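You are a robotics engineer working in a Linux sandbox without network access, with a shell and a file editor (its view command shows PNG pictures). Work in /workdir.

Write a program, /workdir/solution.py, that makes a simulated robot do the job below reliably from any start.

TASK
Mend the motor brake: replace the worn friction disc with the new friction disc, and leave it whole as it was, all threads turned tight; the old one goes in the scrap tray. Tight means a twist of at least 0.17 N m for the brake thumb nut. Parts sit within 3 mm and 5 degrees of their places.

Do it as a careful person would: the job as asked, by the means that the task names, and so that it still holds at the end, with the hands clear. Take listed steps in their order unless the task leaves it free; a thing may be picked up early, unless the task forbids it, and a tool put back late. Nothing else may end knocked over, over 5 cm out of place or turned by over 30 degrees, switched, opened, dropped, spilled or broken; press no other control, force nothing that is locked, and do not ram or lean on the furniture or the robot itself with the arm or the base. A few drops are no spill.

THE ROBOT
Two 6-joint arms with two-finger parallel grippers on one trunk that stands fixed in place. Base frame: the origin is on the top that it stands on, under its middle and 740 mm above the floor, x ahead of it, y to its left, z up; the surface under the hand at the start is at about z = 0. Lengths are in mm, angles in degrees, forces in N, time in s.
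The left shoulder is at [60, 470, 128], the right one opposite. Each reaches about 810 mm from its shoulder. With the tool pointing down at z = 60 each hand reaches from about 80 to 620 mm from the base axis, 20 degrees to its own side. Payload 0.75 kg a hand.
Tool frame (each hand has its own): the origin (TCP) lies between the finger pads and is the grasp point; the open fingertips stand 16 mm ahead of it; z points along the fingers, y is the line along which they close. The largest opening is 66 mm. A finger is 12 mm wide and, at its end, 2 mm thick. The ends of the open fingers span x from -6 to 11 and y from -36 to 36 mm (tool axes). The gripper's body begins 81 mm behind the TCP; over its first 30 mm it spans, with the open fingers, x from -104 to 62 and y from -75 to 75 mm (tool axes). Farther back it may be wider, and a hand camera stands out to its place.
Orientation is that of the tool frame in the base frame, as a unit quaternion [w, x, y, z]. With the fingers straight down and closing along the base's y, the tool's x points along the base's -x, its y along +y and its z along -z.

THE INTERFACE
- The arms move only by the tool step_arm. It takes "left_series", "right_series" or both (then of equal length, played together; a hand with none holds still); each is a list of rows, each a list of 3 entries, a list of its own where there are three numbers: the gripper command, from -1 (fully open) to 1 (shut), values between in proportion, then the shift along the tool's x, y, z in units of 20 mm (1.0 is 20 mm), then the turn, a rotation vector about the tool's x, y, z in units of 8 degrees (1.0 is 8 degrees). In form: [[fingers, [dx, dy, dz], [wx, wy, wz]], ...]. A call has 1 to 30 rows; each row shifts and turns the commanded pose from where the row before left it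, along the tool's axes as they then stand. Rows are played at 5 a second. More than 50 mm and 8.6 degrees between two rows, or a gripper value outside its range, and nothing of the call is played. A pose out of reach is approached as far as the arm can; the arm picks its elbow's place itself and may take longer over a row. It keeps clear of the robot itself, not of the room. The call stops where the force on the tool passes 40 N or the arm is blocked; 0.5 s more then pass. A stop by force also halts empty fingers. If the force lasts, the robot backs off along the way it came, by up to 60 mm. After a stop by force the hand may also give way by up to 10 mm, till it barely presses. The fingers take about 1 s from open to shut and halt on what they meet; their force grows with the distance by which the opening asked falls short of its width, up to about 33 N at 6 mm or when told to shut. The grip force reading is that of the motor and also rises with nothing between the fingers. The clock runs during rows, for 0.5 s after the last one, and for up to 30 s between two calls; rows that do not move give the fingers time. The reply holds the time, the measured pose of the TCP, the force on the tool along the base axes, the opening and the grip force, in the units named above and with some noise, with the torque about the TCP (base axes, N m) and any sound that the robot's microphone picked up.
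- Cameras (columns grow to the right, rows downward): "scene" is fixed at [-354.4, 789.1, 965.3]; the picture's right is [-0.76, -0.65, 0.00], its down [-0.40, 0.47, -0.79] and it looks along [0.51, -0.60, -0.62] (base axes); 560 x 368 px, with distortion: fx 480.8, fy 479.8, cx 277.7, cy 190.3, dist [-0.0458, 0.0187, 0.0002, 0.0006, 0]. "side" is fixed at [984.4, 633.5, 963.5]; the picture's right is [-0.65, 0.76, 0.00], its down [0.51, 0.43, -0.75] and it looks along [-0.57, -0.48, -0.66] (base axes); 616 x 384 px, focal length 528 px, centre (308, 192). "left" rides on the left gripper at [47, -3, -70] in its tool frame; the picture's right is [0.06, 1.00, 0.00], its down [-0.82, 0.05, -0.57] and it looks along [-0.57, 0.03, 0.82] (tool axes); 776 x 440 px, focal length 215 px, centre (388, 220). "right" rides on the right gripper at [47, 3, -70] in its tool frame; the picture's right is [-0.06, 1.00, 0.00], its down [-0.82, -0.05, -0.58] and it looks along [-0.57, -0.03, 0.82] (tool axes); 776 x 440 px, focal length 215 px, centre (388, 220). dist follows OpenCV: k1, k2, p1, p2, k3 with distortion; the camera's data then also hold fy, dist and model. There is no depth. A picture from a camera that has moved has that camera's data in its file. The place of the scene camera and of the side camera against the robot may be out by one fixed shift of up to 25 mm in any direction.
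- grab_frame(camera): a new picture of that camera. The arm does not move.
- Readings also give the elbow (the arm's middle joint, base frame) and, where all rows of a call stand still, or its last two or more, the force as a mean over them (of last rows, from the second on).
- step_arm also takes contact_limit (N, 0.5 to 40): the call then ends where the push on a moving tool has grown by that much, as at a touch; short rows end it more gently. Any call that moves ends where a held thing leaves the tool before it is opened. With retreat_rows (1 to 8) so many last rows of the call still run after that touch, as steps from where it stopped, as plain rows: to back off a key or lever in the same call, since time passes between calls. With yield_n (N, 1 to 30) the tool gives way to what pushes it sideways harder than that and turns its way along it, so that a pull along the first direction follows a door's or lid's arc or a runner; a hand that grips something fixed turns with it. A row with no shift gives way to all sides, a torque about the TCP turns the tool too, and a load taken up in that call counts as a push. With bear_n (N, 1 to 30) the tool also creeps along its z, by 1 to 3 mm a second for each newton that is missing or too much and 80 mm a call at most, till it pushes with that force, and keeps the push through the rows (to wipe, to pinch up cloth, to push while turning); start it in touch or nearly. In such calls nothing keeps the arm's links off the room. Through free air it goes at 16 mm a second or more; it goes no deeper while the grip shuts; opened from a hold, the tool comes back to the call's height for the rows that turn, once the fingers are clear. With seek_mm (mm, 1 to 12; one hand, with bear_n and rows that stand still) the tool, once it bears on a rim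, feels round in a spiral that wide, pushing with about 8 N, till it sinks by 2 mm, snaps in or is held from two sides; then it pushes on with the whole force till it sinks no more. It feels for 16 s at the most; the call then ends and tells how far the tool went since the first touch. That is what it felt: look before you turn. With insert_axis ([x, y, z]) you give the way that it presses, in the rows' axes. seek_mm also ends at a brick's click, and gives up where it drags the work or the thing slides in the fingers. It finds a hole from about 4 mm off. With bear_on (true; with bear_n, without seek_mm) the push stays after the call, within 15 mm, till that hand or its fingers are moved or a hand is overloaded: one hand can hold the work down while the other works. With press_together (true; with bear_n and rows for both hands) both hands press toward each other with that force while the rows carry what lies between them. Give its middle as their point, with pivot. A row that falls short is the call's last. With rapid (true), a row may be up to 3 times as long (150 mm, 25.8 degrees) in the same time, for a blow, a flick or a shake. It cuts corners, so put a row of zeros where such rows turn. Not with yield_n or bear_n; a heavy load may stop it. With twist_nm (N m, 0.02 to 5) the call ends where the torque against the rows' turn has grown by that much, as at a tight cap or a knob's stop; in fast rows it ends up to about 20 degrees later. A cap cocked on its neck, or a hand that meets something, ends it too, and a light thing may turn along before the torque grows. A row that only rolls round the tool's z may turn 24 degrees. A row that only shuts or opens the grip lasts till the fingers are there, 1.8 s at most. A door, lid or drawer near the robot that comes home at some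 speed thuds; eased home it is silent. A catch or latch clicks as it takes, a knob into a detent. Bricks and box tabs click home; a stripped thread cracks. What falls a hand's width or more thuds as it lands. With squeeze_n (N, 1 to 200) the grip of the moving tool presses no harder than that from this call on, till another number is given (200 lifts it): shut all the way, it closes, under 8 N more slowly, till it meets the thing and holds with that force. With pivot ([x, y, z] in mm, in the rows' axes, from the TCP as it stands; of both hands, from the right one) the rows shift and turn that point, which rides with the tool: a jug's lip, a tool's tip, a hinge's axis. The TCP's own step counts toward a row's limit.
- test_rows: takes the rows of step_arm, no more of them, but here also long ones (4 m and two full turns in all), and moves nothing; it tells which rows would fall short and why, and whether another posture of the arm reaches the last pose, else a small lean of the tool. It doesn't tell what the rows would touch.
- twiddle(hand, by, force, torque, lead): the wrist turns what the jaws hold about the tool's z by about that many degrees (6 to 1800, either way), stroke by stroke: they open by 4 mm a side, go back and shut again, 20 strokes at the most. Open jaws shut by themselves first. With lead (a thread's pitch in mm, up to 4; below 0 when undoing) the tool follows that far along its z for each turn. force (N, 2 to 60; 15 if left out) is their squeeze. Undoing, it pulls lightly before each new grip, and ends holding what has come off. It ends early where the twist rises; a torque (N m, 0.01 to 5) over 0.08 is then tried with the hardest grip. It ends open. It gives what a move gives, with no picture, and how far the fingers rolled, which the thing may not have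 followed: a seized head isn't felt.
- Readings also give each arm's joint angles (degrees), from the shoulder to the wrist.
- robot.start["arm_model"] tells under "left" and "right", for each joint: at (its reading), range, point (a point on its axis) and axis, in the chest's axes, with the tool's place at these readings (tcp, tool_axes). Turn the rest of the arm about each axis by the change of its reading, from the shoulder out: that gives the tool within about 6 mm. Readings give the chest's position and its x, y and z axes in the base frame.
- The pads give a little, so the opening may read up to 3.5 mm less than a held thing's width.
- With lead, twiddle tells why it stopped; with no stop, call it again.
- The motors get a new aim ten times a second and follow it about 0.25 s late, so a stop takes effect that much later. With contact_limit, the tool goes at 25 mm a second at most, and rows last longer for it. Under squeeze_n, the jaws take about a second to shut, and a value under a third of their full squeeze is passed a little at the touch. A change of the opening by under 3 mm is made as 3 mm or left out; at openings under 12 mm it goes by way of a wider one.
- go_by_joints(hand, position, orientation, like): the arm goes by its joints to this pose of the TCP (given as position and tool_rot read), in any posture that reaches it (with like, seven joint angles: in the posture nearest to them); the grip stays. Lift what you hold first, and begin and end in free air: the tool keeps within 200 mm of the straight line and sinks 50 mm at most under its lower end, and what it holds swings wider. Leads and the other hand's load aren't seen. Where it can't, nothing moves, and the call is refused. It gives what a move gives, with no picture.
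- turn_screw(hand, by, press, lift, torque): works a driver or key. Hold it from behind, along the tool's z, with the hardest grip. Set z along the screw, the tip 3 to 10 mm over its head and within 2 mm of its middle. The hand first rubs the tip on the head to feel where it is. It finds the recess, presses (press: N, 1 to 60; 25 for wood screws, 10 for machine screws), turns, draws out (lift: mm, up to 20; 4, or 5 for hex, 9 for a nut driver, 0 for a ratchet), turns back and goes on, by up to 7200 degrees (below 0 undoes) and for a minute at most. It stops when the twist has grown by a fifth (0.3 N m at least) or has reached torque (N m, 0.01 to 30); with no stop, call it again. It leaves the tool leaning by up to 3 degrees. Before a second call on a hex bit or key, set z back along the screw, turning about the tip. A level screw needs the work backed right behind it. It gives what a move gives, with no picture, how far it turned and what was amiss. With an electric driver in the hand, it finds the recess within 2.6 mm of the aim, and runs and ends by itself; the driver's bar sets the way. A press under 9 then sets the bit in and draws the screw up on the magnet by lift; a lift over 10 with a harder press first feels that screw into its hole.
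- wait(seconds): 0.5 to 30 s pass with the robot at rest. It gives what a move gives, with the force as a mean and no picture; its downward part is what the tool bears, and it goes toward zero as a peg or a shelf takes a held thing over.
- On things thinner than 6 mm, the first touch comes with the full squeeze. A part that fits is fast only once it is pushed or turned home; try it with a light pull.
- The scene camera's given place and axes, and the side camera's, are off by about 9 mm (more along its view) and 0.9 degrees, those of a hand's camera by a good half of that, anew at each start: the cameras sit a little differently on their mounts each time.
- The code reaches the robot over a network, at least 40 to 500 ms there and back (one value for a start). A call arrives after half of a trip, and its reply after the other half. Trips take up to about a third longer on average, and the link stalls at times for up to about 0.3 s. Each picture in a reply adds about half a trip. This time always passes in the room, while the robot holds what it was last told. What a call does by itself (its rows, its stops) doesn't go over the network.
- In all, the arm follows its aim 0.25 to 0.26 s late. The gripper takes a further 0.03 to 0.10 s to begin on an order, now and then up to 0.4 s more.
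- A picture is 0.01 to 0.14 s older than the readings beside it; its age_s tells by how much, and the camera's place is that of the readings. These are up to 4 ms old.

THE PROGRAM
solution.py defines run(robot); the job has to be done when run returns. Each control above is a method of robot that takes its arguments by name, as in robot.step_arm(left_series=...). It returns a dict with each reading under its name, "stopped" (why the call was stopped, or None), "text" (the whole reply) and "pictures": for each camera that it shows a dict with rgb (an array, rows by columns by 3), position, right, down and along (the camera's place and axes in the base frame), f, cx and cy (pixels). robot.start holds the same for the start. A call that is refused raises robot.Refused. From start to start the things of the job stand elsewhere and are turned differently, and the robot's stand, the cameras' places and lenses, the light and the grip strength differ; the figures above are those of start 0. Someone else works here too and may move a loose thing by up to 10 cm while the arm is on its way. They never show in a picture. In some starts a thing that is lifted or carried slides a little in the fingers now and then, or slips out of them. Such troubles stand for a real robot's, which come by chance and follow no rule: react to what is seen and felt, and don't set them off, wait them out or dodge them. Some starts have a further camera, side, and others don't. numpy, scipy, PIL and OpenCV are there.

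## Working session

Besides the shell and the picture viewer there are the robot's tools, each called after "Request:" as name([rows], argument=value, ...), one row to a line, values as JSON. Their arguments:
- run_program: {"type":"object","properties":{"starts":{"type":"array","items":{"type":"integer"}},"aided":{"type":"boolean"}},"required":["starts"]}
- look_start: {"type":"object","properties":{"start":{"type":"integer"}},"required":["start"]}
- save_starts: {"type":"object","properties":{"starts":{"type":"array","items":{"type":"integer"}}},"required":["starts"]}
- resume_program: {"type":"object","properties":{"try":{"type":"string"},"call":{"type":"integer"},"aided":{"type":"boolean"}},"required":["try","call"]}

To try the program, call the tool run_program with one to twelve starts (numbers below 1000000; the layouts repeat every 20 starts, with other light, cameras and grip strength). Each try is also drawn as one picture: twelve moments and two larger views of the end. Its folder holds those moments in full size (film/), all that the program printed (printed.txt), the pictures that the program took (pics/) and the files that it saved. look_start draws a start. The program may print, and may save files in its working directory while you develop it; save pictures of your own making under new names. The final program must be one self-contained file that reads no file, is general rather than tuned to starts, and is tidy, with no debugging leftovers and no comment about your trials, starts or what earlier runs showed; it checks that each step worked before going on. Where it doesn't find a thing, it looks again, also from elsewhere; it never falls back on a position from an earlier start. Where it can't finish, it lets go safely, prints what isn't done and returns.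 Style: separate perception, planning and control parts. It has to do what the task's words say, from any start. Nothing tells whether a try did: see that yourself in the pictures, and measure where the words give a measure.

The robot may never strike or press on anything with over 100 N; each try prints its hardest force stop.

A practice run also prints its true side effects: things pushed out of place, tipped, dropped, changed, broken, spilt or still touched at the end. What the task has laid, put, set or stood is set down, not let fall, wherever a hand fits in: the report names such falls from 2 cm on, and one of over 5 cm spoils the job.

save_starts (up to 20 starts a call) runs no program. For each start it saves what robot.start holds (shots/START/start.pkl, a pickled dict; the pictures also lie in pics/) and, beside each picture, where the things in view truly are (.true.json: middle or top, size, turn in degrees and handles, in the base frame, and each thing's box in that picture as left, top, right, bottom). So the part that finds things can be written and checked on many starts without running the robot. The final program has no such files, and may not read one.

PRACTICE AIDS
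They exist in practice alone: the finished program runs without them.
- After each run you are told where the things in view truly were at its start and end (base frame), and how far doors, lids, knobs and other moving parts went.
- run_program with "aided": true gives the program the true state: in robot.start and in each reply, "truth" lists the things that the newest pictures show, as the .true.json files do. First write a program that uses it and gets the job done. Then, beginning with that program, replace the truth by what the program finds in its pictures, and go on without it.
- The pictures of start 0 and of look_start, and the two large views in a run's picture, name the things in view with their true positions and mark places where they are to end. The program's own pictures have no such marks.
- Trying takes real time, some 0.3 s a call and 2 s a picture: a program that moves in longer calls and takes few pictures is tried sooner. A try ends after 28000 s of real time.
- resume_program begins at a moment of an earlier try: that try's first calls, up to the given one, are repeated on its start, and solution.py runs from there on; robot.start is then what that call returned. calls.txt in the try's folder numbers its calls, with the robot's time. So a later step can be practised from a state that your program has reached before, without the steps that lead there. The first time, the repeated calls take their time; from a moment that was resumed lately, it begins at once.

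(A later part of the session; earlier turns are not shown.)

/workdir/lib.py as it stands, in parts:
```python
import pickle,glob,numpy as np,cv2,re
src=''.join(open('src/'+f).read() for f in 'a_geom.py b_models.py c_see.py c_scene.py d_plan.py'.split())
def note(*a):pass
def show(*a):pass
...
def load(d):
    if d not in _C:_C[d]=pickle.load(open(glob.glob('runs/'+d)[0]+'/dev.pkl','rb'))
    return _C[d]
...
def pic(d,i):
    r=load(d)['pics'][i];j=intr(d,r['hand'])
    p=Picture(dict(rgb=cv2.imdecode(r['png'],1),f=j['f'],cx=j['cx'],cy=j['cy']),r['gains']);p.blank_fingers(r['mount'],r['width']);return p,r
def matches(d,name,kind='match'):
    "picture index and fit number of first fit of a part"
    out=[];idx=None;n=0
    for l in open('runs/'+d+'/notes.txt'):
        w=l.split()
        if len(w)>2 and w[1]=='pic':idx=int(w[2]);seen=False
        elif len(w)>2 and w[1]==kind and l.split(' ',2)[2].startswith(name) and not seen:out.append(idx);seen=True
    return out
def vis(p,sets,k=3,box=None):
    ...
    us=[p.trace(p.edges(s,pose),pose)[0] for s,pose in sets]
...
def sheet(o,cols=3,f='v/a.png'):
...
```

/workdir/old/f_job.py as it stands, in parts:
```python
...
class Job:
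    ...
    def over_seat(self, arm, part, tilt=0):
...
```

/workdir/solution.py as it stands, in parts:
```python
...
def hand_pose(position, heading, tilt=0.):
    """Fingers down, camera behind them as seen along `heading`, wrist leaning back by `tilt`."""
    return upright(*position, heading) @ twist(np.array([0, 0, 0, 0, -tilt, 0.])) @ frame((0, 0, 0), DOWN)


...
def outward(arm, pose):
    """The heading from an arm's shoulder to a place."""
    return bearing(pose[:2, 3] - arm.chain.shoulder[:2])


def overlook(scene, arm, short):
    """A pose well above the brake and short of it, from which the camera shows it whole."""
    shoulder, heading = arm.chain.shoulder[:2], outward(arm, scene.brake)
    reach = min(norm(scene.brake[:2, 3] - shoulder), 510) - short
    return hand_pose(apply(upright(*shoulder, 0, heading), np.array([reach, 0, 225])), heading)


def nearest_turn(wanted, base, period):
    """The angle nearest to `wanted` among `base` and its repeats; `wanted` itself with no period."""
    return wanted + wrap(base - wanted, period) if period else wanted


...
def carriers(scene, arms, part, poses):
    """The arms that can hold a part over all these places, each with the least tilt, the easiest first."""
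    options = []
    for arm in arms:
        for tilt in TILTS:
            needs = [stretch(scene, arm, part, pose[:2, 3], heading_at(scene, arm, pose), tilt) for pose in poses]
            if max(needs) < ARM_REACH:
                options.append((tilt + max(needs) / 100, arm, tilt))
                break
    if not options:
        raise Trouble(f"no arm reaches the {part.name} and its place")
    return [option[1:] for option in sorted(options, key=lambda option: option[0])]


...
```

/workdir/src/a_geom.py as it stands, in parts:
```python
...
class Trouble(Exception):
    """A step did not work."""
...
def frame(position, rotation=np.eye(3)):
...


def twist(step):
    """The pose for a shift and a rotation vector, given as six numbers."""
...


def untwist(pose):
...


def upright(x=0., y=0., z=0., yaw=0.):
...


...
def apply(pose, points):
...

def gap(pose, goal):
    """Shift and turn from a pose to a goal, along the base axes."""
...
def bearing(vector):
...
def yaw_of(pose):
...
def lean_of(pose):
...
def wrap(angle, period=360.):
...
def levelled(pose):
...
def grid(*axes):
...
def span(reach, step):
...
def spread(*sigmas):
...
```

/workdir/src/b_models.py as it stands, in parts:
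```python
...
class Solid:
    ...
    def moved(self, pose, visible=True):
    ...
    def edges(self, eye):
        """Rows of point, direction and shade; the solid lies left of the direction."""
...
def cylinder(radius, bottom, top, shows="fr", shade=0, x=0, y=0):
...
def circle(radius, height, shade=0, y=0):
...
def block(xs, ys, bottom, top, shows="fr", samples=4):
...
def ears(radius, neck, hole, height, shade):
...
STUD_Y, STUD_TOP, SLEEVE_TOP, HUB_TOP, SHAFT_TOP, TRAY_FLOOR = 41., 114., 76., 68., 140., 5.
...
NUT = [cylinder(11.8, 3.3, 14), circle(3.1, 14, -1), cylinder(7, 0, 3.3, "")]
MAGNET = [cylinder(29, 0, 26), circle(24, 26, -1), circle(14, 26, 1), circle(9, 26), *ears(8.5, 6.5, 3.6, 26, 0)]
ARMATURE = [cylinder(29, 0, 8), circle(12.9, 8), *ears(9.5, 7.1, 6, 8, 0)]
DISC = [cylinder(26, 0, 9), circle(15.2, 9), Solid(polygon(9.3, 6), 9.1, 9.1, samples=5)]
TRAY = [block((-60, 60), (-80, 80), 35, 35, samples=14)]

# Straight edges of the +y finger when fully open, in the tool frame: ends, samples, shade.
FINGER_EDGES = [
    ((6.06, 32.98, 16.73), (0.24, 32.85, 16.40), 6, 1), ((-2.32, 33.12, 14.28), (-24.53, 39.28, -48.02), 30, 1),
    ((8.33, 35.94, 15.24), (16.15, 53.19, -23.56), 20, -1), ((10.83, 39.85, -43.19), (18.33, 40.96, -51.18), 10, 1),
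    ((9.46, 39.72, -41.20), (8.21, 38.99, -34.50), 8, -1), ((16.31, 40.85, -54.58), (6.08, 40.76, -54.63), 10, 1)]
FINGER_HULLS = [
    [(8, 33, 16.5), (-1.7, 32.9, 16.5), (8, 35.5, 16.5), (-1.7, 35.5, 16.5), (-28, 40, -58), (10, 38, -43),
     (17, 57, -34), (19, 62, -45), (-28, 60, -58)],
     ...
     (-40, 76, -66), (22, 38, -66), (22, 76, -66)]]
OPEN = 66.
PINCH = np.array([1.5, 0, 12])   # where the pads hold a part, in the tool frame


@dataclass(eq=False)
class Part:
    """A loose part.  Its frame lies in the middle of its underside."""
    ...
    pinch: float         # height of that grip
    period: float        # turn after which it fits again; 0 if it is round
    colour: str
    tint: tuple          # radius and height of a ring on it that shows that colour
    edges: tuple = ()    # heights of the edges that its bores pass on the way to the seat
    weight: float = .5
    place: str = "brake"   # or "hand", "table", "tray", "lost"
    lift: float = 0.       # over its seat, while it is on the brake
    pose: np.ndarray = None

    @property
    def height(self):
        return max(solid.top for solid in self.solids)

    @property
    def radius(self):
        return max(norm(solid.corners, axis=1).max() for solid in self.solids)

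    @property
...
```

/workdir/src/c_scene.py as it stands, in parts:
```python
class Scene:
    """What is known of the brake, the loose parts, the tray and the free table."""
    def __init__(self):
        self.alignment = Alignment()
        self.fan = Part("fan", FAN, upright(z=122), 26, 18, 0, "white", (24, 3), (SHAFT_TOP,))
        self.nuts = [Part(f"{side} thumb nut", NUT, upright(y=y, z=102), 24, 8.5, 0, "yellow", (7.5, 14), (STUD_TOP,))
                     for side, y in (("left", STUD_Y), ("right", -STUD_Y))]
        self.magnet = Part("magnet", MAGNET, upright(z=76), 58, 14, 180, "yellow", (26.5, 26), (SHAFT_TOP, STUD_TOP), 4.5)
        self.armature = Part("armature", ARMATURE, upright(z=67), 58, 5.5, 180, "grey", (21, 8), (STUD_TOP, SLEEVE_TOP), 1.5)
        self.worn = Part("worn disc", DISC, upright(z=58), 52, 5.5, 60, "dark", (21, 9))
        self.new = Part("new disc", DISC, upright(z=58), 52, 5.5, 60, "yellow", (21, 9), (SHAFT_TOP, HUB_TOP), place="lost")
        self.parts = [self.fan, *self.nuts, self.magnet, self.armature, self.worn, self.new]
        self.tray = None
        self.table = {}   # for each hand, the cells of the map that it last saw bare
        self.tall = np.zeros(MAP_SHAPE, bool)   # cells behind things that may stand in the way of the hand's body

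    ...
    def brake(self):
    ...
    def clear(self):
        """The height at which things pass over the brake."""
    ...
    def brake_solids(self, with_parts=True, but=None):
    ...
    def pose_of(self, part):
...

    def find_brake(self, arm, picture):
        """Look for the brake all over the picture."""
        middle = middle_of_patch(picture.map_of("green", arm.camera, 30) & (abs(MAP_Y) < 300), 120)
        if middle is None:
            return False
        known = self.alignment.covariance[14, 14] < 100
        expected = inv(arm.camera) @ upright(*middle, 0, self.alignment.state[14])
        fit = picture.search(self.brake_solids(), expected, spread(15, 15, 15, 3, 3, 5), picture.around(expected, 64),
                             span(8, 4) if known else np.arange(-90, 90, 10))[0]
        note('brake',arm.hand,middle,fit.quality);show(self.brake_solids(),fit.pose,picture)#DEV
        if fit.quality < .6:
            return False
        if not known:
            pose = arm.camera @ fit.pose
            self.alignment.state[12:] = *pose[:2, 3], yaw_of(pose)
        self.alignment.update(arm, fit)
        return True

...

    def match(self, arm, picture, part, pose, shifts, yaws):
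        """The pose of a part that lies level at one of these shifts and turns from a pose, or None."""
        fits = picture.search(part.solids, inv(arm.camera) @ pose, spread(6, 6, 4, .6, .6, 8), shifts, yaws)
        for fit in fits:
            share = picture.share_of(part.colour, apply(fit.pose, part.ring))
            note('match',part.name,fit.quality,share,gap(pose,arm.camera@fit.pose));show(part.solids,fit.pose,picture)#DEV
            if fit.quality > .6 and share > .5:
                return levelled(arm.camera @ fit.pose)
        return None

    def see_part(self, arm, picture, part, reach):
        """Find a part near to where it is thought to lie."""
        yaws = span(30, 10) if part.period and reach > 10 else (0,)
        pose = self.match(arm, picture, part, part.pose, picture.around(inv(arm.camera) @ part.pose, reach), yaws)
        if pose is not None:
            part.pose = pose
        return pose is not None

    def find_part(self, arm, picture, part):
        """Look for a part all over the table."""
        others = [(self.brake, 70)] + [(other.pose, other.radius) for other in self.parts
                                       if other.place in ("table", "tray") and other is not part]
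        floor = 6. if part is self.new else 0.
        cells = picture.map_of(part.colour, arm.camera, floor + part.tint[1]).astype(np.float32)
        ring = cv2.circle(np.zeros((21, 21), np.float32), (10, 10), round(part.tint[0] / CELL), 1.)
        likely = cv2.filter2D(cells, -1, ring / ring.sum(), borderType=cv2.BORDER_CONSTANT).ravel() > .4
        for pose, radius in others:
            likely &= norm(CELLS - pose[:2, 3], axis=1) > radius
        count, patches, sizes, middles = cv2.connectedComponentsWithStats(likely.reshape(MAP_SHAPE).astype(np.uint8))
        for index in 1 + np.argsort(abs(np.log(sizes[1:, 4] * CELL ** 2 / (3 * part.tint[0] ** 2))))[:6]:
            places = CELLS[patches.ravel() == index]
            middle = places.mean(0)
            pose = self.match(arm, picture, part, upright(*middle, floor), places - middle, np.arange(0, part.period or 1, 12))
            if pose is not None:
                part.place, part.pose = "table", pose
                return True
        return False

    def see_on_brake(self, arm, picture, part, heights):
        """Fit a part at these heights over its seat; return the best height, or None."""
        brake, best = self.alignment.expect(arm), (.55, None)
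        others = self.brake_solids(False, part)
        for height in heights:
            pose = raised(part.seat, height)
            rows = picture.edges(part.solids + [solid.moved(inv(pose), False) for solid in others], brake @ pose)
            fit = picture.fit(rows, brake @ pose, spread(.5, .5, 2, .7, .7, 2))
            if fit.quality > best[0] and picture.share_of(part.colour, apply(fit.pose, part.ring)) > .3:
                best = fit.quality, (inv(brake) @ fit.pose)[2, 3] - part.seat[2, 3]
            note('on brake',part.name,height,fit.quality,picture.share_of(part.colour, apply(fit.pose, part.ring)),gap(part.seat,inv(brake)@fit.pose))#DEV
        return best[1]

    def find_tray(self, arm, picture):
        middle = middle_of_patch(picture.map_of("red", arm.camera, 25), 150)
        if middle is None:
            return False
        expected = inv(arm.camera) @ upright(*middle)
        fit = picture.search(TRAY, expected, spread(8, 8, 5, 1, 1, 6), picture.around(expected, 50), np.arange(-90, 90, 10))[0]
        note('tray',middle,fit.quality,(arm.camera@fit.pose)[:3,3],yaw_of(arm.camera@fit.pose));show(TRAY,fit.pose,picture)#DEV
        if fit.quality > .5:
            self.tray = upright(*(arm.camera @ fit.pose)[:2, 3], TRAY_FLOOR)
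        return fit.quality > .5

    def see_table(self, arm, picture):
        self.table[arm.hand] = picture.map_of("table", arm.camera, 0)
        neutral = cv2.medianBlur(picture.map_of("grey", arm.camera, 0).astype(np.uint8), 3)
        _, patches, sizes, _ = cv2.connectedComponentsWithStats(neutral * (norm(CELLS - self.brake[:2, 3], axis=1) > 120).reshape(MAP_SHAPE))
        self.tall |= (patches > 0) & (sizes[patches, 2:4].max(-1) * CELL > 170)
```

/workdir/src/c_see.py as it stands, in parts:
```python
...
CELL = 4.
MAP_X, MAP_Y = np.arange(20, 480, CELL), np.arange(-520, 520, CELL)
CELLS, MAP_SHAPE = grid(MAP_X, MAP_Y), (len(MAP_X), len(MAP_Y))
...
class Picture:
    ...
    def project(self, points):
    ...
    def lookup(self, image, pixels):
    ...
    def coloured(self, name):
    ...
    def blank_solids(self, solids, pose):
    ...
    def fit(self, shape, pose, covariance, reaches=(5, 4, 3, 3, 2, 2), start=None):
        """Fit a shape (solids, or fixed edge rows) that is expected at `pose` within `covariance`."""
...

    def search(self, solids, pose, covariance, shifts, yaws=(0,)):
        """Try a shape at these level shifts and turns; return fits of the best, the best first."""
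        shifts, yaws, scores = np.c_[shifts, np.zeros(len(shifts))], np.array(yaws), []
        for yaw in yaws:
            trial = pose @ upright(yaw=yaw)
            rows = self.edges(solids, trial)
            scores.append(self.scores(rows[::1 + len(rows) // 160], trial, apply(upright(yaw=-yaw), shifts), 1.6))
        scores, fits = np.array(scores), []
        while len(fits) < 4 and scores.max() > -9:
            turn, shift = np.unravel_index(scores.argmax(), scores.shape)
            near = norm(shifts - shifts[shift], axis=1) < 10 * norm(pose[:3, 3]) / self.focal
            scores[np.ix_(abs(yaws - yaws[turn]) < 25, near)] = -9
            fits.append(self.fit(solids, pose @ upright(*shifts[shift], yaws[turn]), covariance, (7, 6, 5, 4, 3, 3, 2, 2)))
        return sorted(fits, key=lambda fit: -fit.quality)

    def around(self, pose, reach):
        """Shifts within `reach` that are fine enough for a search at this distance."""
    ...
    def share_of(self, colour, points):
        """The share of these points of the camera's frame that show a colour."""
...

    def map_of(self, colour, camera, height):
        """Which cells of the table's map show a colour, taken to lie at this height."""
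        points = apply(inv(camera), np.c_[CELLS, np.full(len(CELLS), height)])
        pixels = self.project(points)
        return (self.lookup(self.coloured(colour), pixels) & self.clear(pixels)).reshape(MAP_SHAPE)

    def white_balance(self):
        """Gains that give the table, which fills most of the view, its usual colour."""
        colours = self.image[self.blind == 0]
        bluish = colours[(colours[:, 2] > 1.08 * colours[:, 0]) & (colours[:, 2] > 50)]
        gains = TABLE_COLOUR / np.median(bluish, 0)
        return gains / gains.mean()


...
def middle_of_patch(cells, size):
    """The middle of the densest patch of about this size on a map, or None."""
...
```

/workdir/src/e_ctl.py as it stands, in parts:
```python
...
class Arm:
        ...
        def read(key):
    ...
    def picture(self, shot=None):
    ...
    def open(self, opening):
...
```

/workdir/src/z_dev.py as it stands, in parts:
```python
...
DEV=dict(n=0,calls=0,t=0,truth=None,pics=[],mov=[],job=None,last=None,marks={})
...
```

```bash
cd /workdir; grep -n "fan does not" runs/015_start39/notes.txt; awk -F'|' '$1>=630' runs/015_start39/notes.txt | cut -c1-150 | grep -v "^.*look\|pic" | head -70
```

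```text
535:671|1352 TROUBLE the fan does not reach its seat
631|1276 stroke 0.05 23.00 [ 2.25  1.72 -0.14] [ 2.1  0.4 -0.6]
633|1281 stroke 0.16 23.40 [ 0.06  0.06 -0.3 ] [ 3.1 -7.6  1.3]
635|1286 settle [ 1.04  0.18  0.19  0.32 -0.06 -0.27]
636|1288 settle [-0.75 -0.73  0.33  0.13  0.4   0.  ]
637|1289 settle [ 0.07  0.34  0.27  0.46  0.14 -0.07]
643|1298 twists [0.   0.26 0.2  0.14 0.21 0.29] 0.07 22.50
648|1303 on brake left thumb nut 0 0.92 1.00 [-0.08  0.27  0.89 -0.31 -0.07  0.  ]
648|1303 on brake left thumb nut 3 0.92 1.00 [-0.07  0.45  1.32 -0.31 -0.07  0.  ]
648|1303 on brake left thumb nut 6 0.95 1.00 [-0.12  0.75  2.05 -0.38 -0.08 -0.  ]
648|1303 tight 0.25 2.05
648|1303 MARK tighten left thumb nut cpu 19
651|1312 match fan 0.89 1.00 [-0.6  -0.87 -0.26  0.11 -0.43  0.  ]
653|1314 match fan 0.90 1.00 [-0.46  0.12  0.08  0.12 -0.45 -0.28]
655|1318 settle [-1.58  0.27 -0.67 -0.02  0.29 -0.05]
656|1319 settle [0.31 0.44 0.14 0.01 0.02 0.07]
657|1321 grip fan 24.80
660|1328 held fan 0.74 [ 0.12 -0.19 -0.02  0.33 -0.67  0.  ]
662|1330 held fan 0.69 [ 0.01 -0.02  0.   -0.03 -0.01  0.  ]
663|1332 align 18.00 [-0.55  0.8   1.15  0.34 -0.06 -0.06] [ -2.3 -10.7  -6.9]
664|1334 align 18.00 [-0.84 -0.47 -0.24 -0.02  0.25 -0.04] [1.6 7.2 2.6]
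665|1335 align 18.00 [-0.27  0.52 -0.35  0.24  0.07 -0.04] [-1.5 -2.9 -2.3]
666|1337 align 18.00 [-0.35 -0.86 -0.54 -0.19 -0.02 -0.01] [ -3.3 -10.5  -6.9]
667|1339 press 0.00 15.00 [ 1.15  1.76 14.65 -0.46  0.1  -0.01] [0.6 3.6 5. ]
669|1343 press 0.00 3.00 [ 0.96  0.94 14.87  1.21 -0.27  0.03] [ -4.9 -12.6   6.3]
670|1348 press 1.20 3.00 [ 1.45  2.27 14.3   1.23 -0.19 -0.31] [-2.1 -4.6 10.3]
671|1352 press 2.40 3.00 [ 2.37  4.14 14.17  1.5  -0.17 -0.72] [-2.1 -8.3  8.3]
671|1352 TROUBLE the fan does not reach its seat
671|1352 MARK trouble cpu 20
677|1358 held fan 0.71 [ 1.51  0.24 -0.07 -0.61  5.09  0.02]
679|1360 held fan 0.67 [ 0.02 -0.03 -0.02 -0.17 -0.19  0.01]
680|1362 align 18.00 [-1.12 -0.07 -3.37 -0.08 -0.1  -0.05] [1.8 1.  0.7]
681|1364 align 18.00 [ 0.65 -0.2   0.71  0.02 -0.12 -0.04] [3.4 8.6 3.6]
682|1366 align 18.00 [-0.15  0.02  2.62  0.13  0.36 -0.14] [2.4 6.  0.2]
683|1368 press 0.00 15.00 [-0.86 -0.72 11.61 -0.94  0.12  0.14] [ 1.2 -0.3  3.6]
685|1372 press 0.00 3.00 [-0.31 -0.44  0.74 -0.93  0.68 -0.16] [ 1.8  4.9 10.2]
686|1373 seated [-0.4  -0.43  0.23 -1.    0.72 -0.09] [ -2.9 -10.4   7.8]
687|1375 snap 10 [-0.6  -0.45  0.24 -1.04  0.74 -0.07] [ 0.2 -3.9 18.6]
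688|1377 TEXT heard: snap
688|1377 snap 14 [-0.79 -0.91 -0.76 -1.17  0.76 -0.14] [ 0.6  1.6 28.6]
693|1383 on brake fan 0.00 0.84 1.00 [-0.2  -0.27 -0.18  0.46 -0.03 -0.  ]
693|1383 on brake fan 4.00 0.80 1.00 [-0.19 -0.27 -0.12  0.45 -0.02 -0.  ]
693|1383 on brake fan 8.00 0.36 1.00 [-0.28 -0.08  5.92  0.7   0.08 -0.01]
693|1383 check fan -0.18
693|1383 MARK refit fan cpu 20
```

```bash
cd /workdir; mkdir -p old/c3; cp src/*.py old/c3/; python3 - <<'E'
import re
def sub(f,a,b,n=1):
    s=open('src/'+f).read();assert a in s,(f,a);open('src/'+f,'w').write(s.replace(a,b) if n==0 else s.replace(a,b,n))
sub('b_models.py','ARMATURE = [cylinder(29, 0, 8), circle(12.9, 8), *ears(9.5, 7.1, 6, 8, 0)]','ARMATURE = [cylinder(29, 0, 8), circle(12.1, 8), *ears(9.5, 7.1, 5.3, 8, 0)]')
sub('b_models.py','MAGNET = [','''FALLEN_NUT = [cylinder(11.8, 3.3, 14, "frs"), circle(3.1, 14), circle(11.8, 3.1), cylinder(7, 0, 3.3, ""),
              circle(6.8, -.2), circle(3.4, -.2)]
MAGNET = [''')
sub('b_models.py','''TRAY = [block((-60, 60), (-80, 80), 35, 35, samples=14)]
''','''TRAY = [block((-60, 60), (-80, 80), 35, 35, samples=14)]
TRAY_WALLS = [wall for side in (1, -1) for wall in (
    block((55 * side, 60 * side), (-80, 80), 0, 35), block((-60, 60), (75 * side, 80 * side), 0, 35))]
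TRUNK = [cylinder(60, 0, 400), *(cylinder(radius, 0, top, x=60, y=y) for y in (470, -470) for radius, top in ((110, 30), (75, 400)))]

# A nut's pose over the table for each angle by which it may have tipped.
LIES = {0: np.eye(4), 180: twist(np.array([0, 0, 14, 180, 0, 0.])),
        90: twist(np.array([0, 8.6, 12, 90, 0, 0.])), -90: twist(np.array([0, -8.6, 12, -90, 0, 0.]))}
''')
sub('b_models.py','''    pose: np.ndarray = None
''','''    pose: np.ndarray = None
    tipped: int = 0        # which of the LIES it has
''')
sub('c_see.py','MAP_X, MAP_Y = np.arange(20, 480, CELL), np.arange(-520, 520, CELL)','MAP_X, MAP_Y = np.arange(-60, 560, CELL), np.arange(-560, 560, CELL)')
sub('c_see.py','''    def search(self, solids, pose, covariance, shifts, yaws=(0,)):
        """Try a shape at these level shifts and turns; return fits of the best, the best first."""
        shifts, yaws, scores = np.c_[shifts, np.zeros(len(shifts))], np.array(yaws), []
        for yaw in yaws:
            trial = pose @ upright(yaw=yaw)
            rows = self.edges(solids, trial)
            scores.append(self.scores(rows[::1 + len(rows) // 160], trial, apply(upright(yaw=-yaw), shifts), 1.6))
''','''    def search(self, solids, pose, covariance, shifts, yaws=(0,), lie=np.eye(4)):
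        """Try a shape at these level shifts and turns; return fits of the best, the best first."""
        shifts, yaws, scores = np.c_[shifts, np.zeros(len(shifts))], np.array(yaws), []
        for yaw in yaws:
            turn = upright(yaw=yaw) @ lie
            rows = self.edges(solids, pose @ turn)
            scores.append(self.scores(rows[::1 + len(rows) // 160], pose @ turn, shifts @ turn[:3, :3], 1.6))
''')
sub('c_see.py','''            fits.append(self.fit(solids, pose @ upright(*shifts[shift], yaws[turn]), covariance, (7, 6, 5, 4, 3, 3, 2, 2)))
''','''            start = pose @ upright(*shifts[shift], yaws[turn]) @ lie
            fits.append(self.fit(solids, start, covariance, (7, 6, 5, 4, 3, 3, 2, 2)))
''')
E
cat > t_nut.py <<'E'
from lib import *
o=[]
for d,i in [('015_start21',k) for k in (63,64,65,69,70,71)]+[('015_start36',k) for k in (55,57,58,59)]+[('015_start26',matches('015_start26','left thumb')[0]),('015_start26',matches('015_start26','right thumb')[0])]:
    p,r=pic(d,i);cam=r['tool']@r['mount'];pose=r['fits'][0][1]
    if i==65:pose=inv(cam)@upright(219,323,0)
    if i==57:pose=r['fits'][-1][1]
    pose=inv(cam)@upright(*(cam@pose)[:2,3])
    res=[]
    for t,lie in LIES.items():
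        f=p.search(FALLEN_NUT if t else NUT,pose,spread(4,4,4,2,2,2) if t else spread(6,6,4,.6,.6,8),p.around(pose,12),np.arange(0,180,15) if t%180 else (0,),lie)[0];res.append(f)
    print(d,i,[round(f.quality,2) for f in res])
    o.append(vis(p,[(FALLEN_NUT,res[1].pose)],5,(*p.project(pose[:3,3]).astype(int),36)))
sheet(o,4)
E
python3 t_nut.py
```

```text
015_start21 63 [1.0, 0.72, 0.63, 0.63]
015_start21 64 [0.97, 0.55, 0.6, 0.63]
015_start21 65 [1.0, 1.0, 0.85, 0.61]
015_start21 69 [1.0, 0.97, 0.76, 0.72]
015_start21 70 [0.82, 0.93, 0.64, 0.63]
015_start21 71 [0.58, 0.89, 0.59, 0.49]
015_start36 55 [0.95, 0.61, 0.61, 0.55]
015_start36 57 [1.0, 0.68, 0.68, 0.65]
015_start36 58 [0.97, 0.64, 0.72, 0.53]
015_start36 59 [1.0, 0.51, 0.64, 0.41]
015_start26 14 [0.87, 0.59, 0.49, 0.36]
015_start26 19 [0.87, 0.56, 0.43, 0.44]
```

View /workdir/v/a.png

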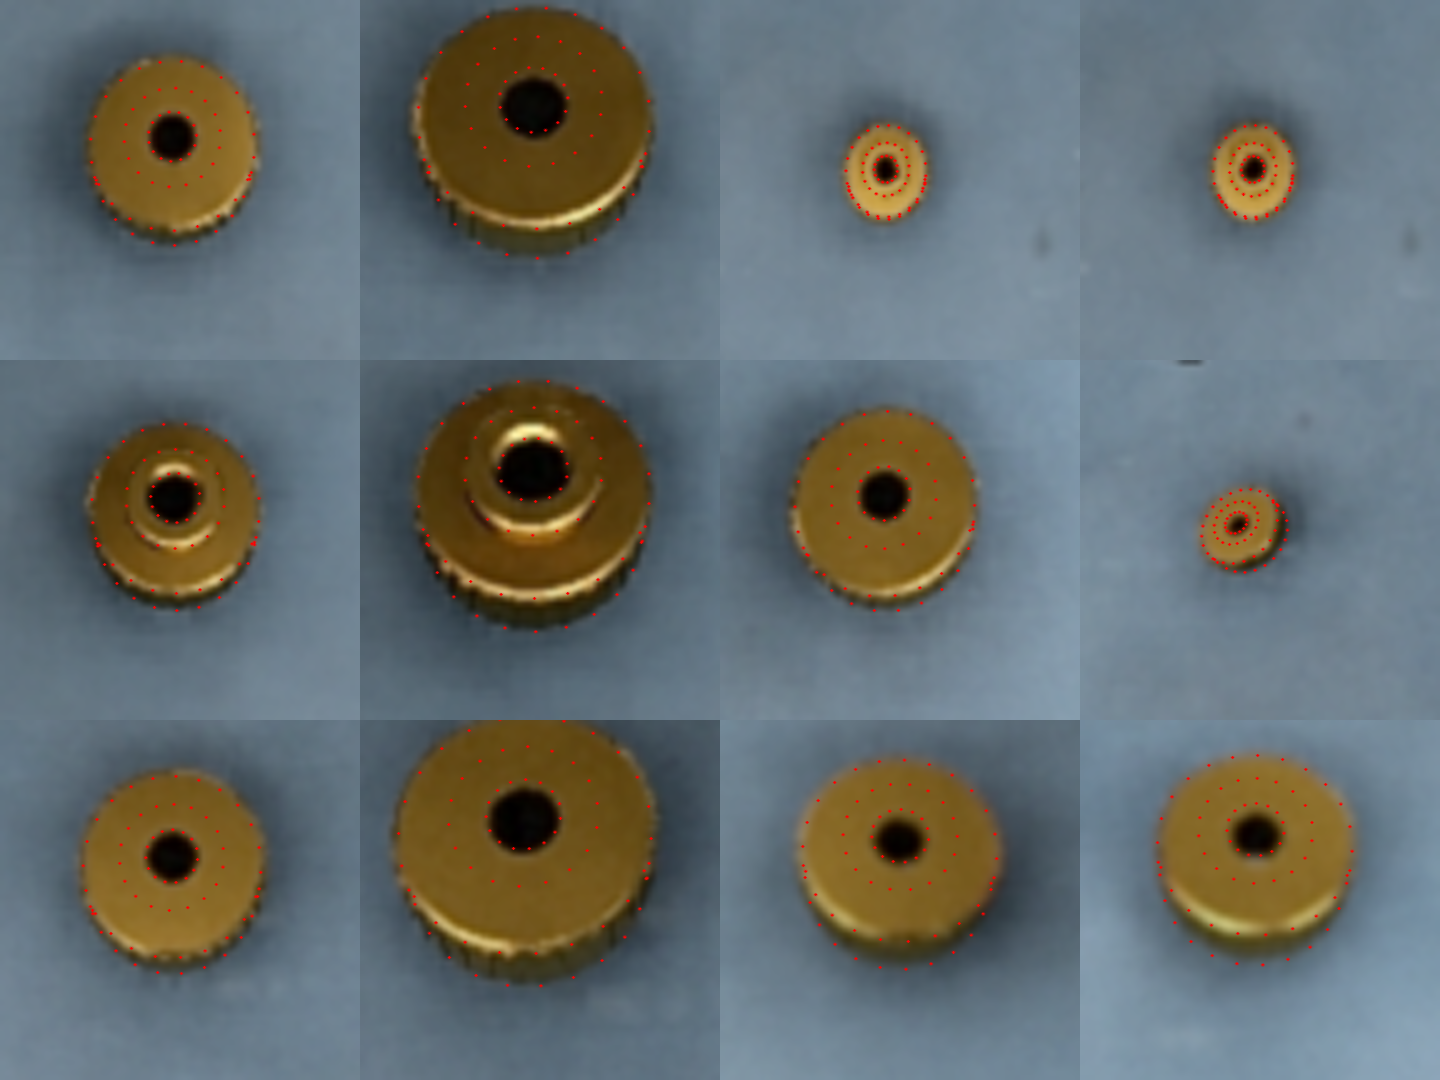

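```bash
cd /workdir; cat > src/d_plan.py <<'E'
# ---------------------------------------------------------------------------
# Planning
# ---------------------------------------------------------------------------

DOWN = np.diag([-1., 1., -1.])
WRIST = np.array([0, 0, -200.])   # in the tool frame
ARM_REACH = 580.                  # farthest useful wrist from the shoulder
TILTS = (0, 7, 14, 20, 26, 32)
ROCKING = (-32, 46)               # the tilts between which the hand's body stays clear of the table
VIEWS = ((225, 320, 300), (125, 260, 290), (250, 170, 300), (310, 330, 300))   # of the left hand; the first is its rest


def hand_pose(position, heading, tilt=0.):
    """Fingers down, camera behind them as seen along `heading`, wrist leaning back by `tilt`."""
    return upright(*position, heading) @ twist(np.array([0, 0, 0, 0, -tilt, 0.])) @ frame((0, 0, 0), DOWN)


def view_pose(arm, number=0):
    return hand_pose(np.multiply(VIEWS[number], (1, arm.side, 1)), 0)


def heading_of(tool):
    return yaw_of(tool @ upright(yaw=90)) - 90


def outward(arm, pose):
    """The heading from an arm's shoulder to a place."""
    return bearing(pose[:2, 3] - arm.chain.shoulder[:2])


def handy(arm, headings):
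    """Whether the wrist gets to these headings from its usual ones by the shorter way."""
    return abs(headings + 45 * arm.side) < 130


def overlook(scene, arm, short):
    """A pose well above the brake and short of it, from which the camera shows it whole."""
    shoulder, heading = arm.chain.shoulder[:2], outward(arm, scene.brake)
    reach = min(norm(scene.brake[:2, 3] - shoulder), 510) - short
    return hand_pose(apply(upright(*shoulder, 0, heading), np.array([reach, 0, 225])), heading)


def nearest_turn(wanted, base, period):
    """The angle nearest to `wanted` among `base` and its repeats; `wanted` itself with no period."""
    return wanted + wrap(base - wanted, period) if period else wanted


def heading_at(scene, arm, part, pose):
    """Over a seat the fingers close across the line of the studs; elsewhere the hand points outward."""
    return nearest_turn(outward(arm, pose), yaw_of(scene.brake) + 90, 180 * scene.over_seat(part, pose))


def grasp_of(part, heading=90., tilt=0.):
    """The tool's pose in the frame of a part that it grips."""
    return hand_pose((0, 0, part.pinch), heading, tilt) @ frame(-PINCH * (part.solids is not NUT, 1, 1))


def turned(scene, arm, part, grasp, pose):
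    """A part's pose at a place, turned as suits the hand and, over its seat, the brake."""
    yaw = heading_at(scene, arm, part, pose) - heading_of(grasp)
    return upright(*pose[:3, 3], nearest_turn(yaw, yaw_of(pose), part.period * scene.over_seat(part, pose)))


def stretch(arm, grasp, poses):
    """Distance from the shoulder to the wrist while a part is carried over each of these poses."""
    wrists = poses[:, :3, :3] @ apply(grasp, WRIST) + poses[:, :3, 3] * (1, 1, 0) + (0, 0, SHAFT_TOP + 16)
    return norm(wrists - arm.chain.shoulder, axis=1)


def hindrance(heights, part, grasp, poses):
    """How many points of the open hand would meet something, for each of these poses of a part."""
    finger = FINGER_POINTS + (0, (part.opening - OPEN) / 2, 0)
    points = apply(grasp, np.vstack([BODY_POINTS, finger, finger * (1, -1, 1)]))
    points = points @ poses[:, :3, :3].transpose(0, 2, 1) + poses[:, None, :3, 3]
    return (heights[cell_of(points)] > np.maximum(points[..., 2], 0)).sum(1)


def grips(scene, arms, part, pose, targets=(), tilts=TILTS):
    """Each arm that can take a part from a pose to the targets, with its best grasp; the easiest first."""
    seated, heights, options = scene.over_seat(part, pose), scene.heights(part), {}
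    period = 180 if part.tipped % 180 else part.period
    for arm in arms:
        easiest = heading_at(scene, arm, part, pose)
        for turn, tilt in grid((0,) if seated else span(90, 15), tilts):
            heading = nearest_turn(easiest + turn, yaw_of(pose) + 90, period)
            grasp = grasp_of(part, heading - yaw_of(pose), tilt)
            poses = np.array([pose, *(turned(scene, arm, part, grasp, target) for target in targets)])
            need = stretch(arm, grasp, poses).max()
            if need < ARM_REACH and handy(arm, heading) and abs(heading - easiest) < 140:
                cost = tilt + need / 100 + abs(heading - easiest) / 10
                cost += 0 if seated else 12 * hindrance(heights, part, grasp, poses[:1])[0]
                if arm not in options or cost < options[arm][0]:
                    options[arm] = cost, grasp
    if not options:
        raise Trouble(f"no arm reaches the {part.name}")
    return [(arm, options[arm][1]) for arm in sorted(options, key=lambda arm: options[arm][0])]


def turner(scene, arms, nut):
    """The arm and the grasp for turning a nut on its stud."""
    return grips(scene, arms, nut, scene.pose_of(nut), tilts=(0,))[0]


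def parking(scene, arm, part, grasps, turns=span(90, 30), taken=()):
    """A pose for a part on bare table, with room for the hand in these grasps, or None.

    The hand's heading there is one of `turns` away from the outward one.
    """
    bare = np.pad(cv2.medianBlur(scene.table[arm.hand].astype(np.uint8), 3), 1)
    room = CELL * cv2.distanceTransform(bare, cv2.DIST_L2, 5)[1:-1, 1:-1].ravel() - max(part.radius + 4, 30)
    others = [*taken, *((other.pose, other.radius) for other in scene.parts if other.place == "table" and other is not part)]
    for pose, radius in [(scene.brake, 125), *others]:
        room = np.minimum(room, norm(CELLS - pose[:2, 3], axis=1) - radius - max(part.radius + 15, 40))
    room = np.minimum(room, norm(CELLS - arm.chain.shoulder[:2], axis=1) - 195)
    options = grid(np.flatnonzero(room > 4)[::3], turns).astype(int)
    if not len(options):
        return None
    places, room, turns = CELLS[options[:, 0]], room[options[:, 0]], options[:, 1]
    headings = bearing((places - arm.chain.shoulder[:2]).T) + turns
    poses = np.tile(np.eye(4), (len(places), 1, 1))
    poses[:, :2, 3] = places
    poses[:, :3, :3] = Rotation.from_rotvec(np.outer(headings - heading_of(grasps[0]), (0, 0, 1)), degrees=True).as_matrix()
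    costs = norm(places - scene.brake[:2, 3], axis=1) / 10 + places[:, 0] / 20 + abs(turns) / 5 - 2 * np.minimum(room, 18)
    free, heights = handy(arm, headings), scene.heights(part, margin=16)
    for grasp in grasps:
        free &= (stretch(arm, grasp, poses) < ARM_REACH - 10) & (hindrance(heights, part, grasp, poses) == 0)
    return poses[free][costs[free].argmin()] if free.any() else None


def parking_beside_nuts(scene, arms, arm, part, grasp):
    """A parking pose that leaves room for the nuts that this arm has still to take off, or None."""
    taken = []
    for nut in scene.nuts:
        if nut.place == "brake" and nut is not part and turner(scene, arms, nut)[0] is arm:
            spot = parking(scene, arm, nut, [grasp_of(nut)], taken=taken)
            if spot is None:
                return None
            taken.append((spot, nut.radius))
    return parking(scene, arm, part, [grasp], taken=taken)


E
python3 - <<'E'
def sub(f,a,b,n=1):
    s=open('src/'+f).read();assert a in s,(f,a);open('src/'+f,'w').write(s.replace(a,b) if n==0 else s.replace(a,b,n))
def rep(f,a,z,b):
    s=open('src/'+f).read();i=s.index(a);j=s.index(z,i) if z else len(s);open('src/'+f,'w').write(s[:i]+b+s[j:])
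sub('b_models.py','''OPEN = 66.
''','''# Points on the outside of that finger, and on the hand's body.
FINGER_POINTS = np.vstack([np.linspace(first, last, 7) for first, last in (
    ((8, 35.5, 16), (19, 62, -45)), ((-2, 35.5, 16), (-28, 60, -58)), ((24, 76, -46), (-40, 76, -66)))])
BODY_POINTS = np.vstack([grid(np.linspace(-104, 62, 8), np.linspace(-75, 75, 7), (-81,)),
                         grid(span(60, 30), span(50, 50), (-140, -200))])
OPEN = 66.
''')
sub('c_see.py','''@dataclass
class Fit:''','''def cell_of(points):
    """Row and column on the table's map of the cells under these points."""
    cells = np.rint((points[..., :2] - CELLS[0]) / CELL).astype(int)
    return tuple(np.moveaxis(np.clip(cells, 0, np.subtract(MAP_SHAPE, 1)), -1, 0))


@dataclass
class Fit:''')
rep('c_see.py','    def map_of(','    def white_balance','''    def map_of(self, colour, camera, height):
        """Which cells of the table's map show a colour (or, with None, anything), taken to lie at this height."""
        pixels = self.project(apply(inv(camera), np.c_[CELLS, np.full(len(CELLS), height)]))
        shown = self.clear(pixels) & (colour is None or self.lookup(self.coloured(colour), pixels))
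        return shown.reshape(MAP_SHAPE)

''')
f='c_scene.py'
sub(f,'''        self.table = {}   # for each hand, the cells of the map that it last saw bare
''','''        self.table = {hand: np.zeros(MAP_SHAPE, bool) for hand in ("left", "right")}   # cells that were last seen bare
''')
sub(f,'''    def find_brake(''','''    def over_seat(self, part, pose):
        return bool(norm(gap(self.brake @ part.seat, pose)[:2]) < 4)

    def in_tray(self, part):
        return part.place in ("table", "tray") and (abs(inv(self.tray) @ part.pose)[:3, 3] < (45, 65, 10)).all()

    def lying(self, but):
        """The other parts that lie about."""
        return [part for part in self.parts if part.place in ("table", "tray") and part is not but]

    def heights(self, but, margin=4):
        """A map of how high things stand, with a margin round them."""
        things = [(self.brake, self.brake_solids(but=but)), (self.tray, TRAY_WALLS), (np.eye(4), TRUNK)]
        things += [(part.pose, part.solids) for part in self.lying(but)]
        heights = np.zeros(MAP_SHAPE, np.float32)
        for solid in sorted((solid.moved(pose) for pose, solids in things for solid in solids), key=lambda s: s.top):
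            cv2.fillConvexPoly(heights, np.int32(cell_of(solid.corners)[::-1]).T.copy(), float(solid.top))
        size = 1 + 2 * round(margin / CELL)
        heights = cv2.dilate(heights, cv2.getStructuringElement(cv2.MORPH_ELLIPSE, (size, size)))
        return np.maximum(heights, 300 * self.tall)

    def find_brake(''')
rep(f,'    def match(','    def see_on_brake','''    def match(self, arm, picture, part, pose, shifts, yaws):
        """The best fit of a part at these shifts and turns from a pose: its quality, pose and lie."""
        best = 0., None, 0
        for tipped in LIES if part in self.nuts else (0,):
            solids, doubt = (FALLEN_NUT, spread(4, 4, 4, 2, 2, 2)) if tipped else (part.solids, spread(6, 6, 4, .6, .6, 8))
            turns = np.arange(-90, 90, 15) if tipped % 180 else yaws
            for fit in picture.search(solids, inv(arm.camera) @ pose, doubt, shifts, turns, LIES[tipped]):
                if .3 < fit.quality < .7 and not tipped:
                    leaning = picture.fit(solids, fit.pose, spread(6, 6, 6, 10, 10, 8), (9, 8, 7, 6, 5, 4, 3, 2, 2))
                    fit = leaning if leaning.quality > fit.quality + .15 else fit
                share = picture.share_of(part.colour, apply(fit.pose, part.ring))
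                found = arm.camera @ fit.pose @ inv(LIES[tipped])
                if fit.quality>.45:note('  match',part.name,tipped,fit.quality,share,gap(pose,found));show(solids,fit.pose,picture)#DEV
                apart = all(norm(gap(other.pose, found)[:2]) > 15 for other in self.lying(part))
                if fit.quality > best[0] and share > .6 and apart:
                    best = fit.quality, found if lean_of(found) > 4 and not tipped else levelled(found), tipped
        note('match',part.name,best[0],best[2],best[1] is not None and untwist(best[1]))#DEV
        return best

    def see_part(self, arm, picture, part, reach):
        """Find a part near to where it is thought to lie."""
        yaws = span(30, 10) if part.period and reach > 10 else (0,)
        quality, *found = self.match(arm, picture, part, part.pose, picture.around(inv(arm.camera) @ part.pose, reach), yaws)
        if quality > .56:
            part.pose, part.tipped = found
        return quality > .56

    def find_part(self, arm, picture, part):
        """Look for a part all over the table."""
        picture.blank_solids(self.brake_solids()[2:], inv(arm.camera) @ self.brake)
        for other in self.lying(part):
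            picture.blank_solids(other.solids, inv(arm.camera) @ other.pose)
        floor = 6. if part is self.new else 2.
        cells = (picture.map_of(part.colour, arm.camera, floor + part.tint[1]) & ~self.tall).astype(np.float32)
        ring = cv2.circle(np.zeros((21, 21), np.float32), (10, 10), round(part.tint[0] / CELL), 1.)
        likely = cv2.filter2D(cells, -1, ring / ring.sum(), borderType=cv2.BORDER_CONSTANT) > .4
        _, patches, sizes, _ = cv2.connectedComponentsWithStats(likely.astype(np.uint8))
        matches = [(.6, None, 0)]
        for index in 1 + np.argsort(abs(np.log(sizes[1:, 4] * CELL ** 2 / (3 * part.tint[0] ** 2))))[:6]:
            places = CELLS[patches.ravel() == index]
            middle, yaws = places.mean(0), np.arange(0, part.period or 1, 12)
            matches.append(self.match(arm, picture, part, upright(*middle, floor), places - middle, yaws))
        _, pose, tipped = max(matches, key=lambda match: match[0])
        if pose is not None:
            part.place, part.pose, part.tipped = "table", pose, tipped
        return pose is not None

''')
sub(f,'spread(.5, .5, 2, .7, .7, 2))','spread(.5, .5, 3, .7, .7, 2))')
rep(f,'    def find_tray(',None,'''    def find_tray(self, arm, picture):
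        middle = middle_of_patch(picture.map_of("red", arm.camera, 25) & (MAP_X < 480)[:, None], 150)
        if middle is None:
            return False
        expected = inv(arm.camera) @ upright(*middle)
        fit = picture.search(TRAY, expected, spread(8, 8, 5, 1, 1, 6), picture.around(expected, 50), np.arange(-90, 90, 10))[0]
        pose = arm.camera @ fit.pose
        note('tray',middle,fit.quality,pose[:3,3],yaw_of(pose));show(TRAY,fit.pose,picture)#DEV
        if fit.quality > .5:
            self.tray = upright(*pose[:2, 3], TRAY_FLOOR, yaw_of(pose))
        return fit.quality > .5

    def see_table(self, arm, picture):
        """Note where the table is bare, and where something large and pale stands on it."""
        shown = picture.map_of(None, arm.camera, 0)
        self.table[arm.hand][shown] = picture.map_of("table", arm.camera, 0)[shown]
        for pose, solids in [(self.brake, self.brake_solids()), *((part.pose, part.solids) for part in self.lying(None))]:
            picture.blank_solids(solids, inv(arm.camera) @ pose)
        pale = cv2.medianBlur(picture.map_of("white", arm.camera, 0).astype(np.uint8), 3)
        _, patches, sizes, _ = cv2.connectedComponentsWithStats(cv2.morphologyEx(pale, cv2.MORPH_CLOSE, np.ones((3, 3))))
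        self.tall |= (patches > 0) & (sizes[patches, 2:4].max(-1) * CELL > 170)


''')
sub('d_plan.py','''((other.pose, other.radius) for other in scene.parts if other.place == "table" and other is not part)]''','''((other.pose, other.radius) for other in scene.lying(part))]''')
E
cat > t_map.py <<'E'
from lib import *
import sys
class A:pass
def mk(hand,r=None):
    a=A();a.hand=hand;a.side=1 if hand=='left' else -1;a.chain=A();a.chain.shoulder=np.array([60,470.*a.side,128])
    if r:a.camera=r['tool']@r['mount']
    return a
o=[]
for d in sys.argv[1:]:
    D=load(d);s=Scene();st=D['marks'][min(D['marks'])][1];s.alignment.state=st['state'];s.tray=st['tray'];s.new.place='table';s.new.pose=st['parts'][6][1]
    for i,r in enumerate(D['pics']):
        if r['call']>min(D['marks']):break
        if r['tool'][2,3]>215:p,r=pic(d,i);s.see_table(mk(r['hand'],r),p)
    arms=[mk('left'),mk('right')]
    h=s.heights(None,16);im=np.zeros((*MAP_SHAPE,3),np.uint8);im[...,0]=s.table['left']*150;im[...,1]=s.table['right']*110;im[...,2]=np.clip(h*1.2+60*(h>0),0,255)
    im=cv2.resize(im,None,fx=2.6,fy=2.6,interpolation=0)
    def dr(pose,r,c):
        u=(pose[:2,3]-CELLS[0])[::-1]/4*2.6;cv2.circle(im,tuple(u.astype(int)),int(r*.65),c,1);v=u+pose[:2,1][::-1]*40;cv2.line(im,tuple(u.astype(int)),tuple(v.astype(int)),c,1)
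    for part in [s.fan,*s.nuts,s.magnet,s.armature]:
        for arm,g in grips(s,arms,part,s.pose_of(part),tilts=(0,) if part in s.nuts else TILTS):
            spot=parking_beside_nuts(s,arms,arm,part,g)
            if spot is not None:break
        print(d,part.name,arm.hand,round(180-lean_of(g)),spot is not None and (spot[:2,3],round(wrap(heading_of(spot@g)-outward(arm,spot)))))
        if spot is not None:part.place,part.pose='table',spot;dr(spot,part.radius,(255,255,255))
    for part in [s.new,s.fan,*s.nuts,s.magnet,s.armature]:
        if part.place=='table':
            arm,g=grips(s,arms,part,part.pose,[s.brake@part.seat])[0];print('   pick',part.name,arm.hand,round(180-lean_of(g)),round(wrap(heading_of(part.pose@g)-outward(arm,part.pose))),hindrance(s.heights(part),part,g,part.pose[None]))
    for arm in arms:
        spot=parking(s,arm,s.nuts[0],[grasp_of(s.nuts[0],90,t) for t in ROCKING],(-120,-90,-60,60,90,120));print('   turn',arm.hand,spot is not None and spot[:2,3])
        if spot is not None:dr(spot,20,(0,255,255))
    o.append(np.ascontiguousarray(im[::-1,::-1]))
sheet(o,2)
E
python3 t_map.py 015_start21 015_start25 015_start26 015_start27 015_start36 015_start39
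```

```text
015_start21 fan right 7 (array([ 456., -264.]), 0)
015_start21 left thumb nut left 0 (array([176., 136.]), 0)
015_start21 right thumb nut right 0 (array([ 176., -152.]), 0)
015_start21 magnet right 7 (array([ 268., -416.]), 0)
015_start21 armature right 0 (array([ 408., -408.]), 0)
   pick new disc left 7 -27 [0]
   pick fan right 7 0 [0]
   pick left thumb nut left 0 0 [0]
   pick right thumb nut right 0 0 [0]
   pick magnet right 7 0 [0]
   pick armature right 0 0 [0]
   turn left [196. 152.]
   turn right [ 168. -280.]
015_start25 fan left 0 (array([332., 352.]), 0)
015_start25 left thumb nut left 0 (array([148., 200.]), 0)
015_start25 right thumb nut left 0 (array([328., 244.]), 0)
015_start25 magnet left 0 (array([276., 480.]), 0)
015_start25 armature right 7 (array([ 396., -148.]), 0)
   pick new disc left 0 -24 [0]
   pick fan left 0 0 [0]
   pick left thumb nut left 0 0 [0]
   pick right thumb nut left 0 0 [0]
   pick magnet left 0 0 [0]
   pick armature right 7 0 [0]
   turn left [148. 200.]
   turn right [ 396. -264.]
015_start26 fan right 0 (array([ 448., -204.]), 0)
015_start26 left thumb nut right 0 (array([ 180., -248.]), 0)
015_start26 right thumb nut right 0 (array([ 160., -180.]), 0)
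015_start26 magnet right 0 (array([ 448., -348.]), 0)
015_start26 armature right 0 (array([ 280., -472.]), 0)
   pick new disc left 20 -24 [0]
   pick fan right 0 0 [0]
   pick left thumb nut right 0 0 [0]
   pick right thumb nut right 0 0 [0]
   pick magnet right 0 0 [0]
   pick armature right 0 0 [0]
   turn left [192. 116.]
   turn right [ 496. -448.]
015_start27 fan right 20 (array([ 344., -120.]), 0)
015_start27 left thumb nut left 0 (array([272., 512.]), 0)
015_start27 right thumb nut left 0 (array([ 24., 152.]), 90)
015_start27 magnet right 20 (array([ 224., -316.]), 0)
015_start27 armature right 20 (array([ 348., -256.]), 0)
   pick new disc left 0 33 [29]
   pick fan right 20 0 [0]
   pick left thumb nut left 0 0 [0]
   pick right thumb nut left 0 -75 [0]
   pick magnet right 20 0 [0]
   pick armature right 20 0 [0]
   turn left False
   turn right [ 320. -372.]
015_start36 fan left 0 (array([268., 416.]), 0)
015_start36 left thumb nut left 0 (array([112., 104.]), 30)
015_start36 right thumb nut left 0 (array([176., 240.]), 0)
015_start36 magnet left 0 (array([404., 432.]), -30)
015_start36 armature right 26 (array([156., -56.]), 0)
   pick new disc left 0 21 [0]
   pick fan left 0 0 [0]
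   pick left thumb nut left 0 15 [0]
   pick right thumb nut left 0 0 [0]
   pick magnet left 0 -30 [0]
   pick armature left 7 -23 [0]
   turn left [192. 308.]
   turn right [ 164. -252.]
015_start39 fan right 0 (array([ 348., -244.]), 0)
015_start39 left thumb nut left 0 (array([288., 168.]), 0)
015_start39 right thumb nut right 0 (array([ 316., -144.]), 0)
015_start39 magnet right 0 (array([ 272., -416.]), 0)
015_start39 armature right 0 (array([ 480., -204.]), 0)
   pick new disc left 0 -14 [0]
   pick fan right 0 0 [0]
   pick left thumb nut left 0 0 [0]
   pick right thumb nut right 0 0 [0]
   pick magnet right 0 0 [0]
   pick armature right 0 0 [0]
   turn left [288. 200.]
   turn right [ 372. -356.]
```

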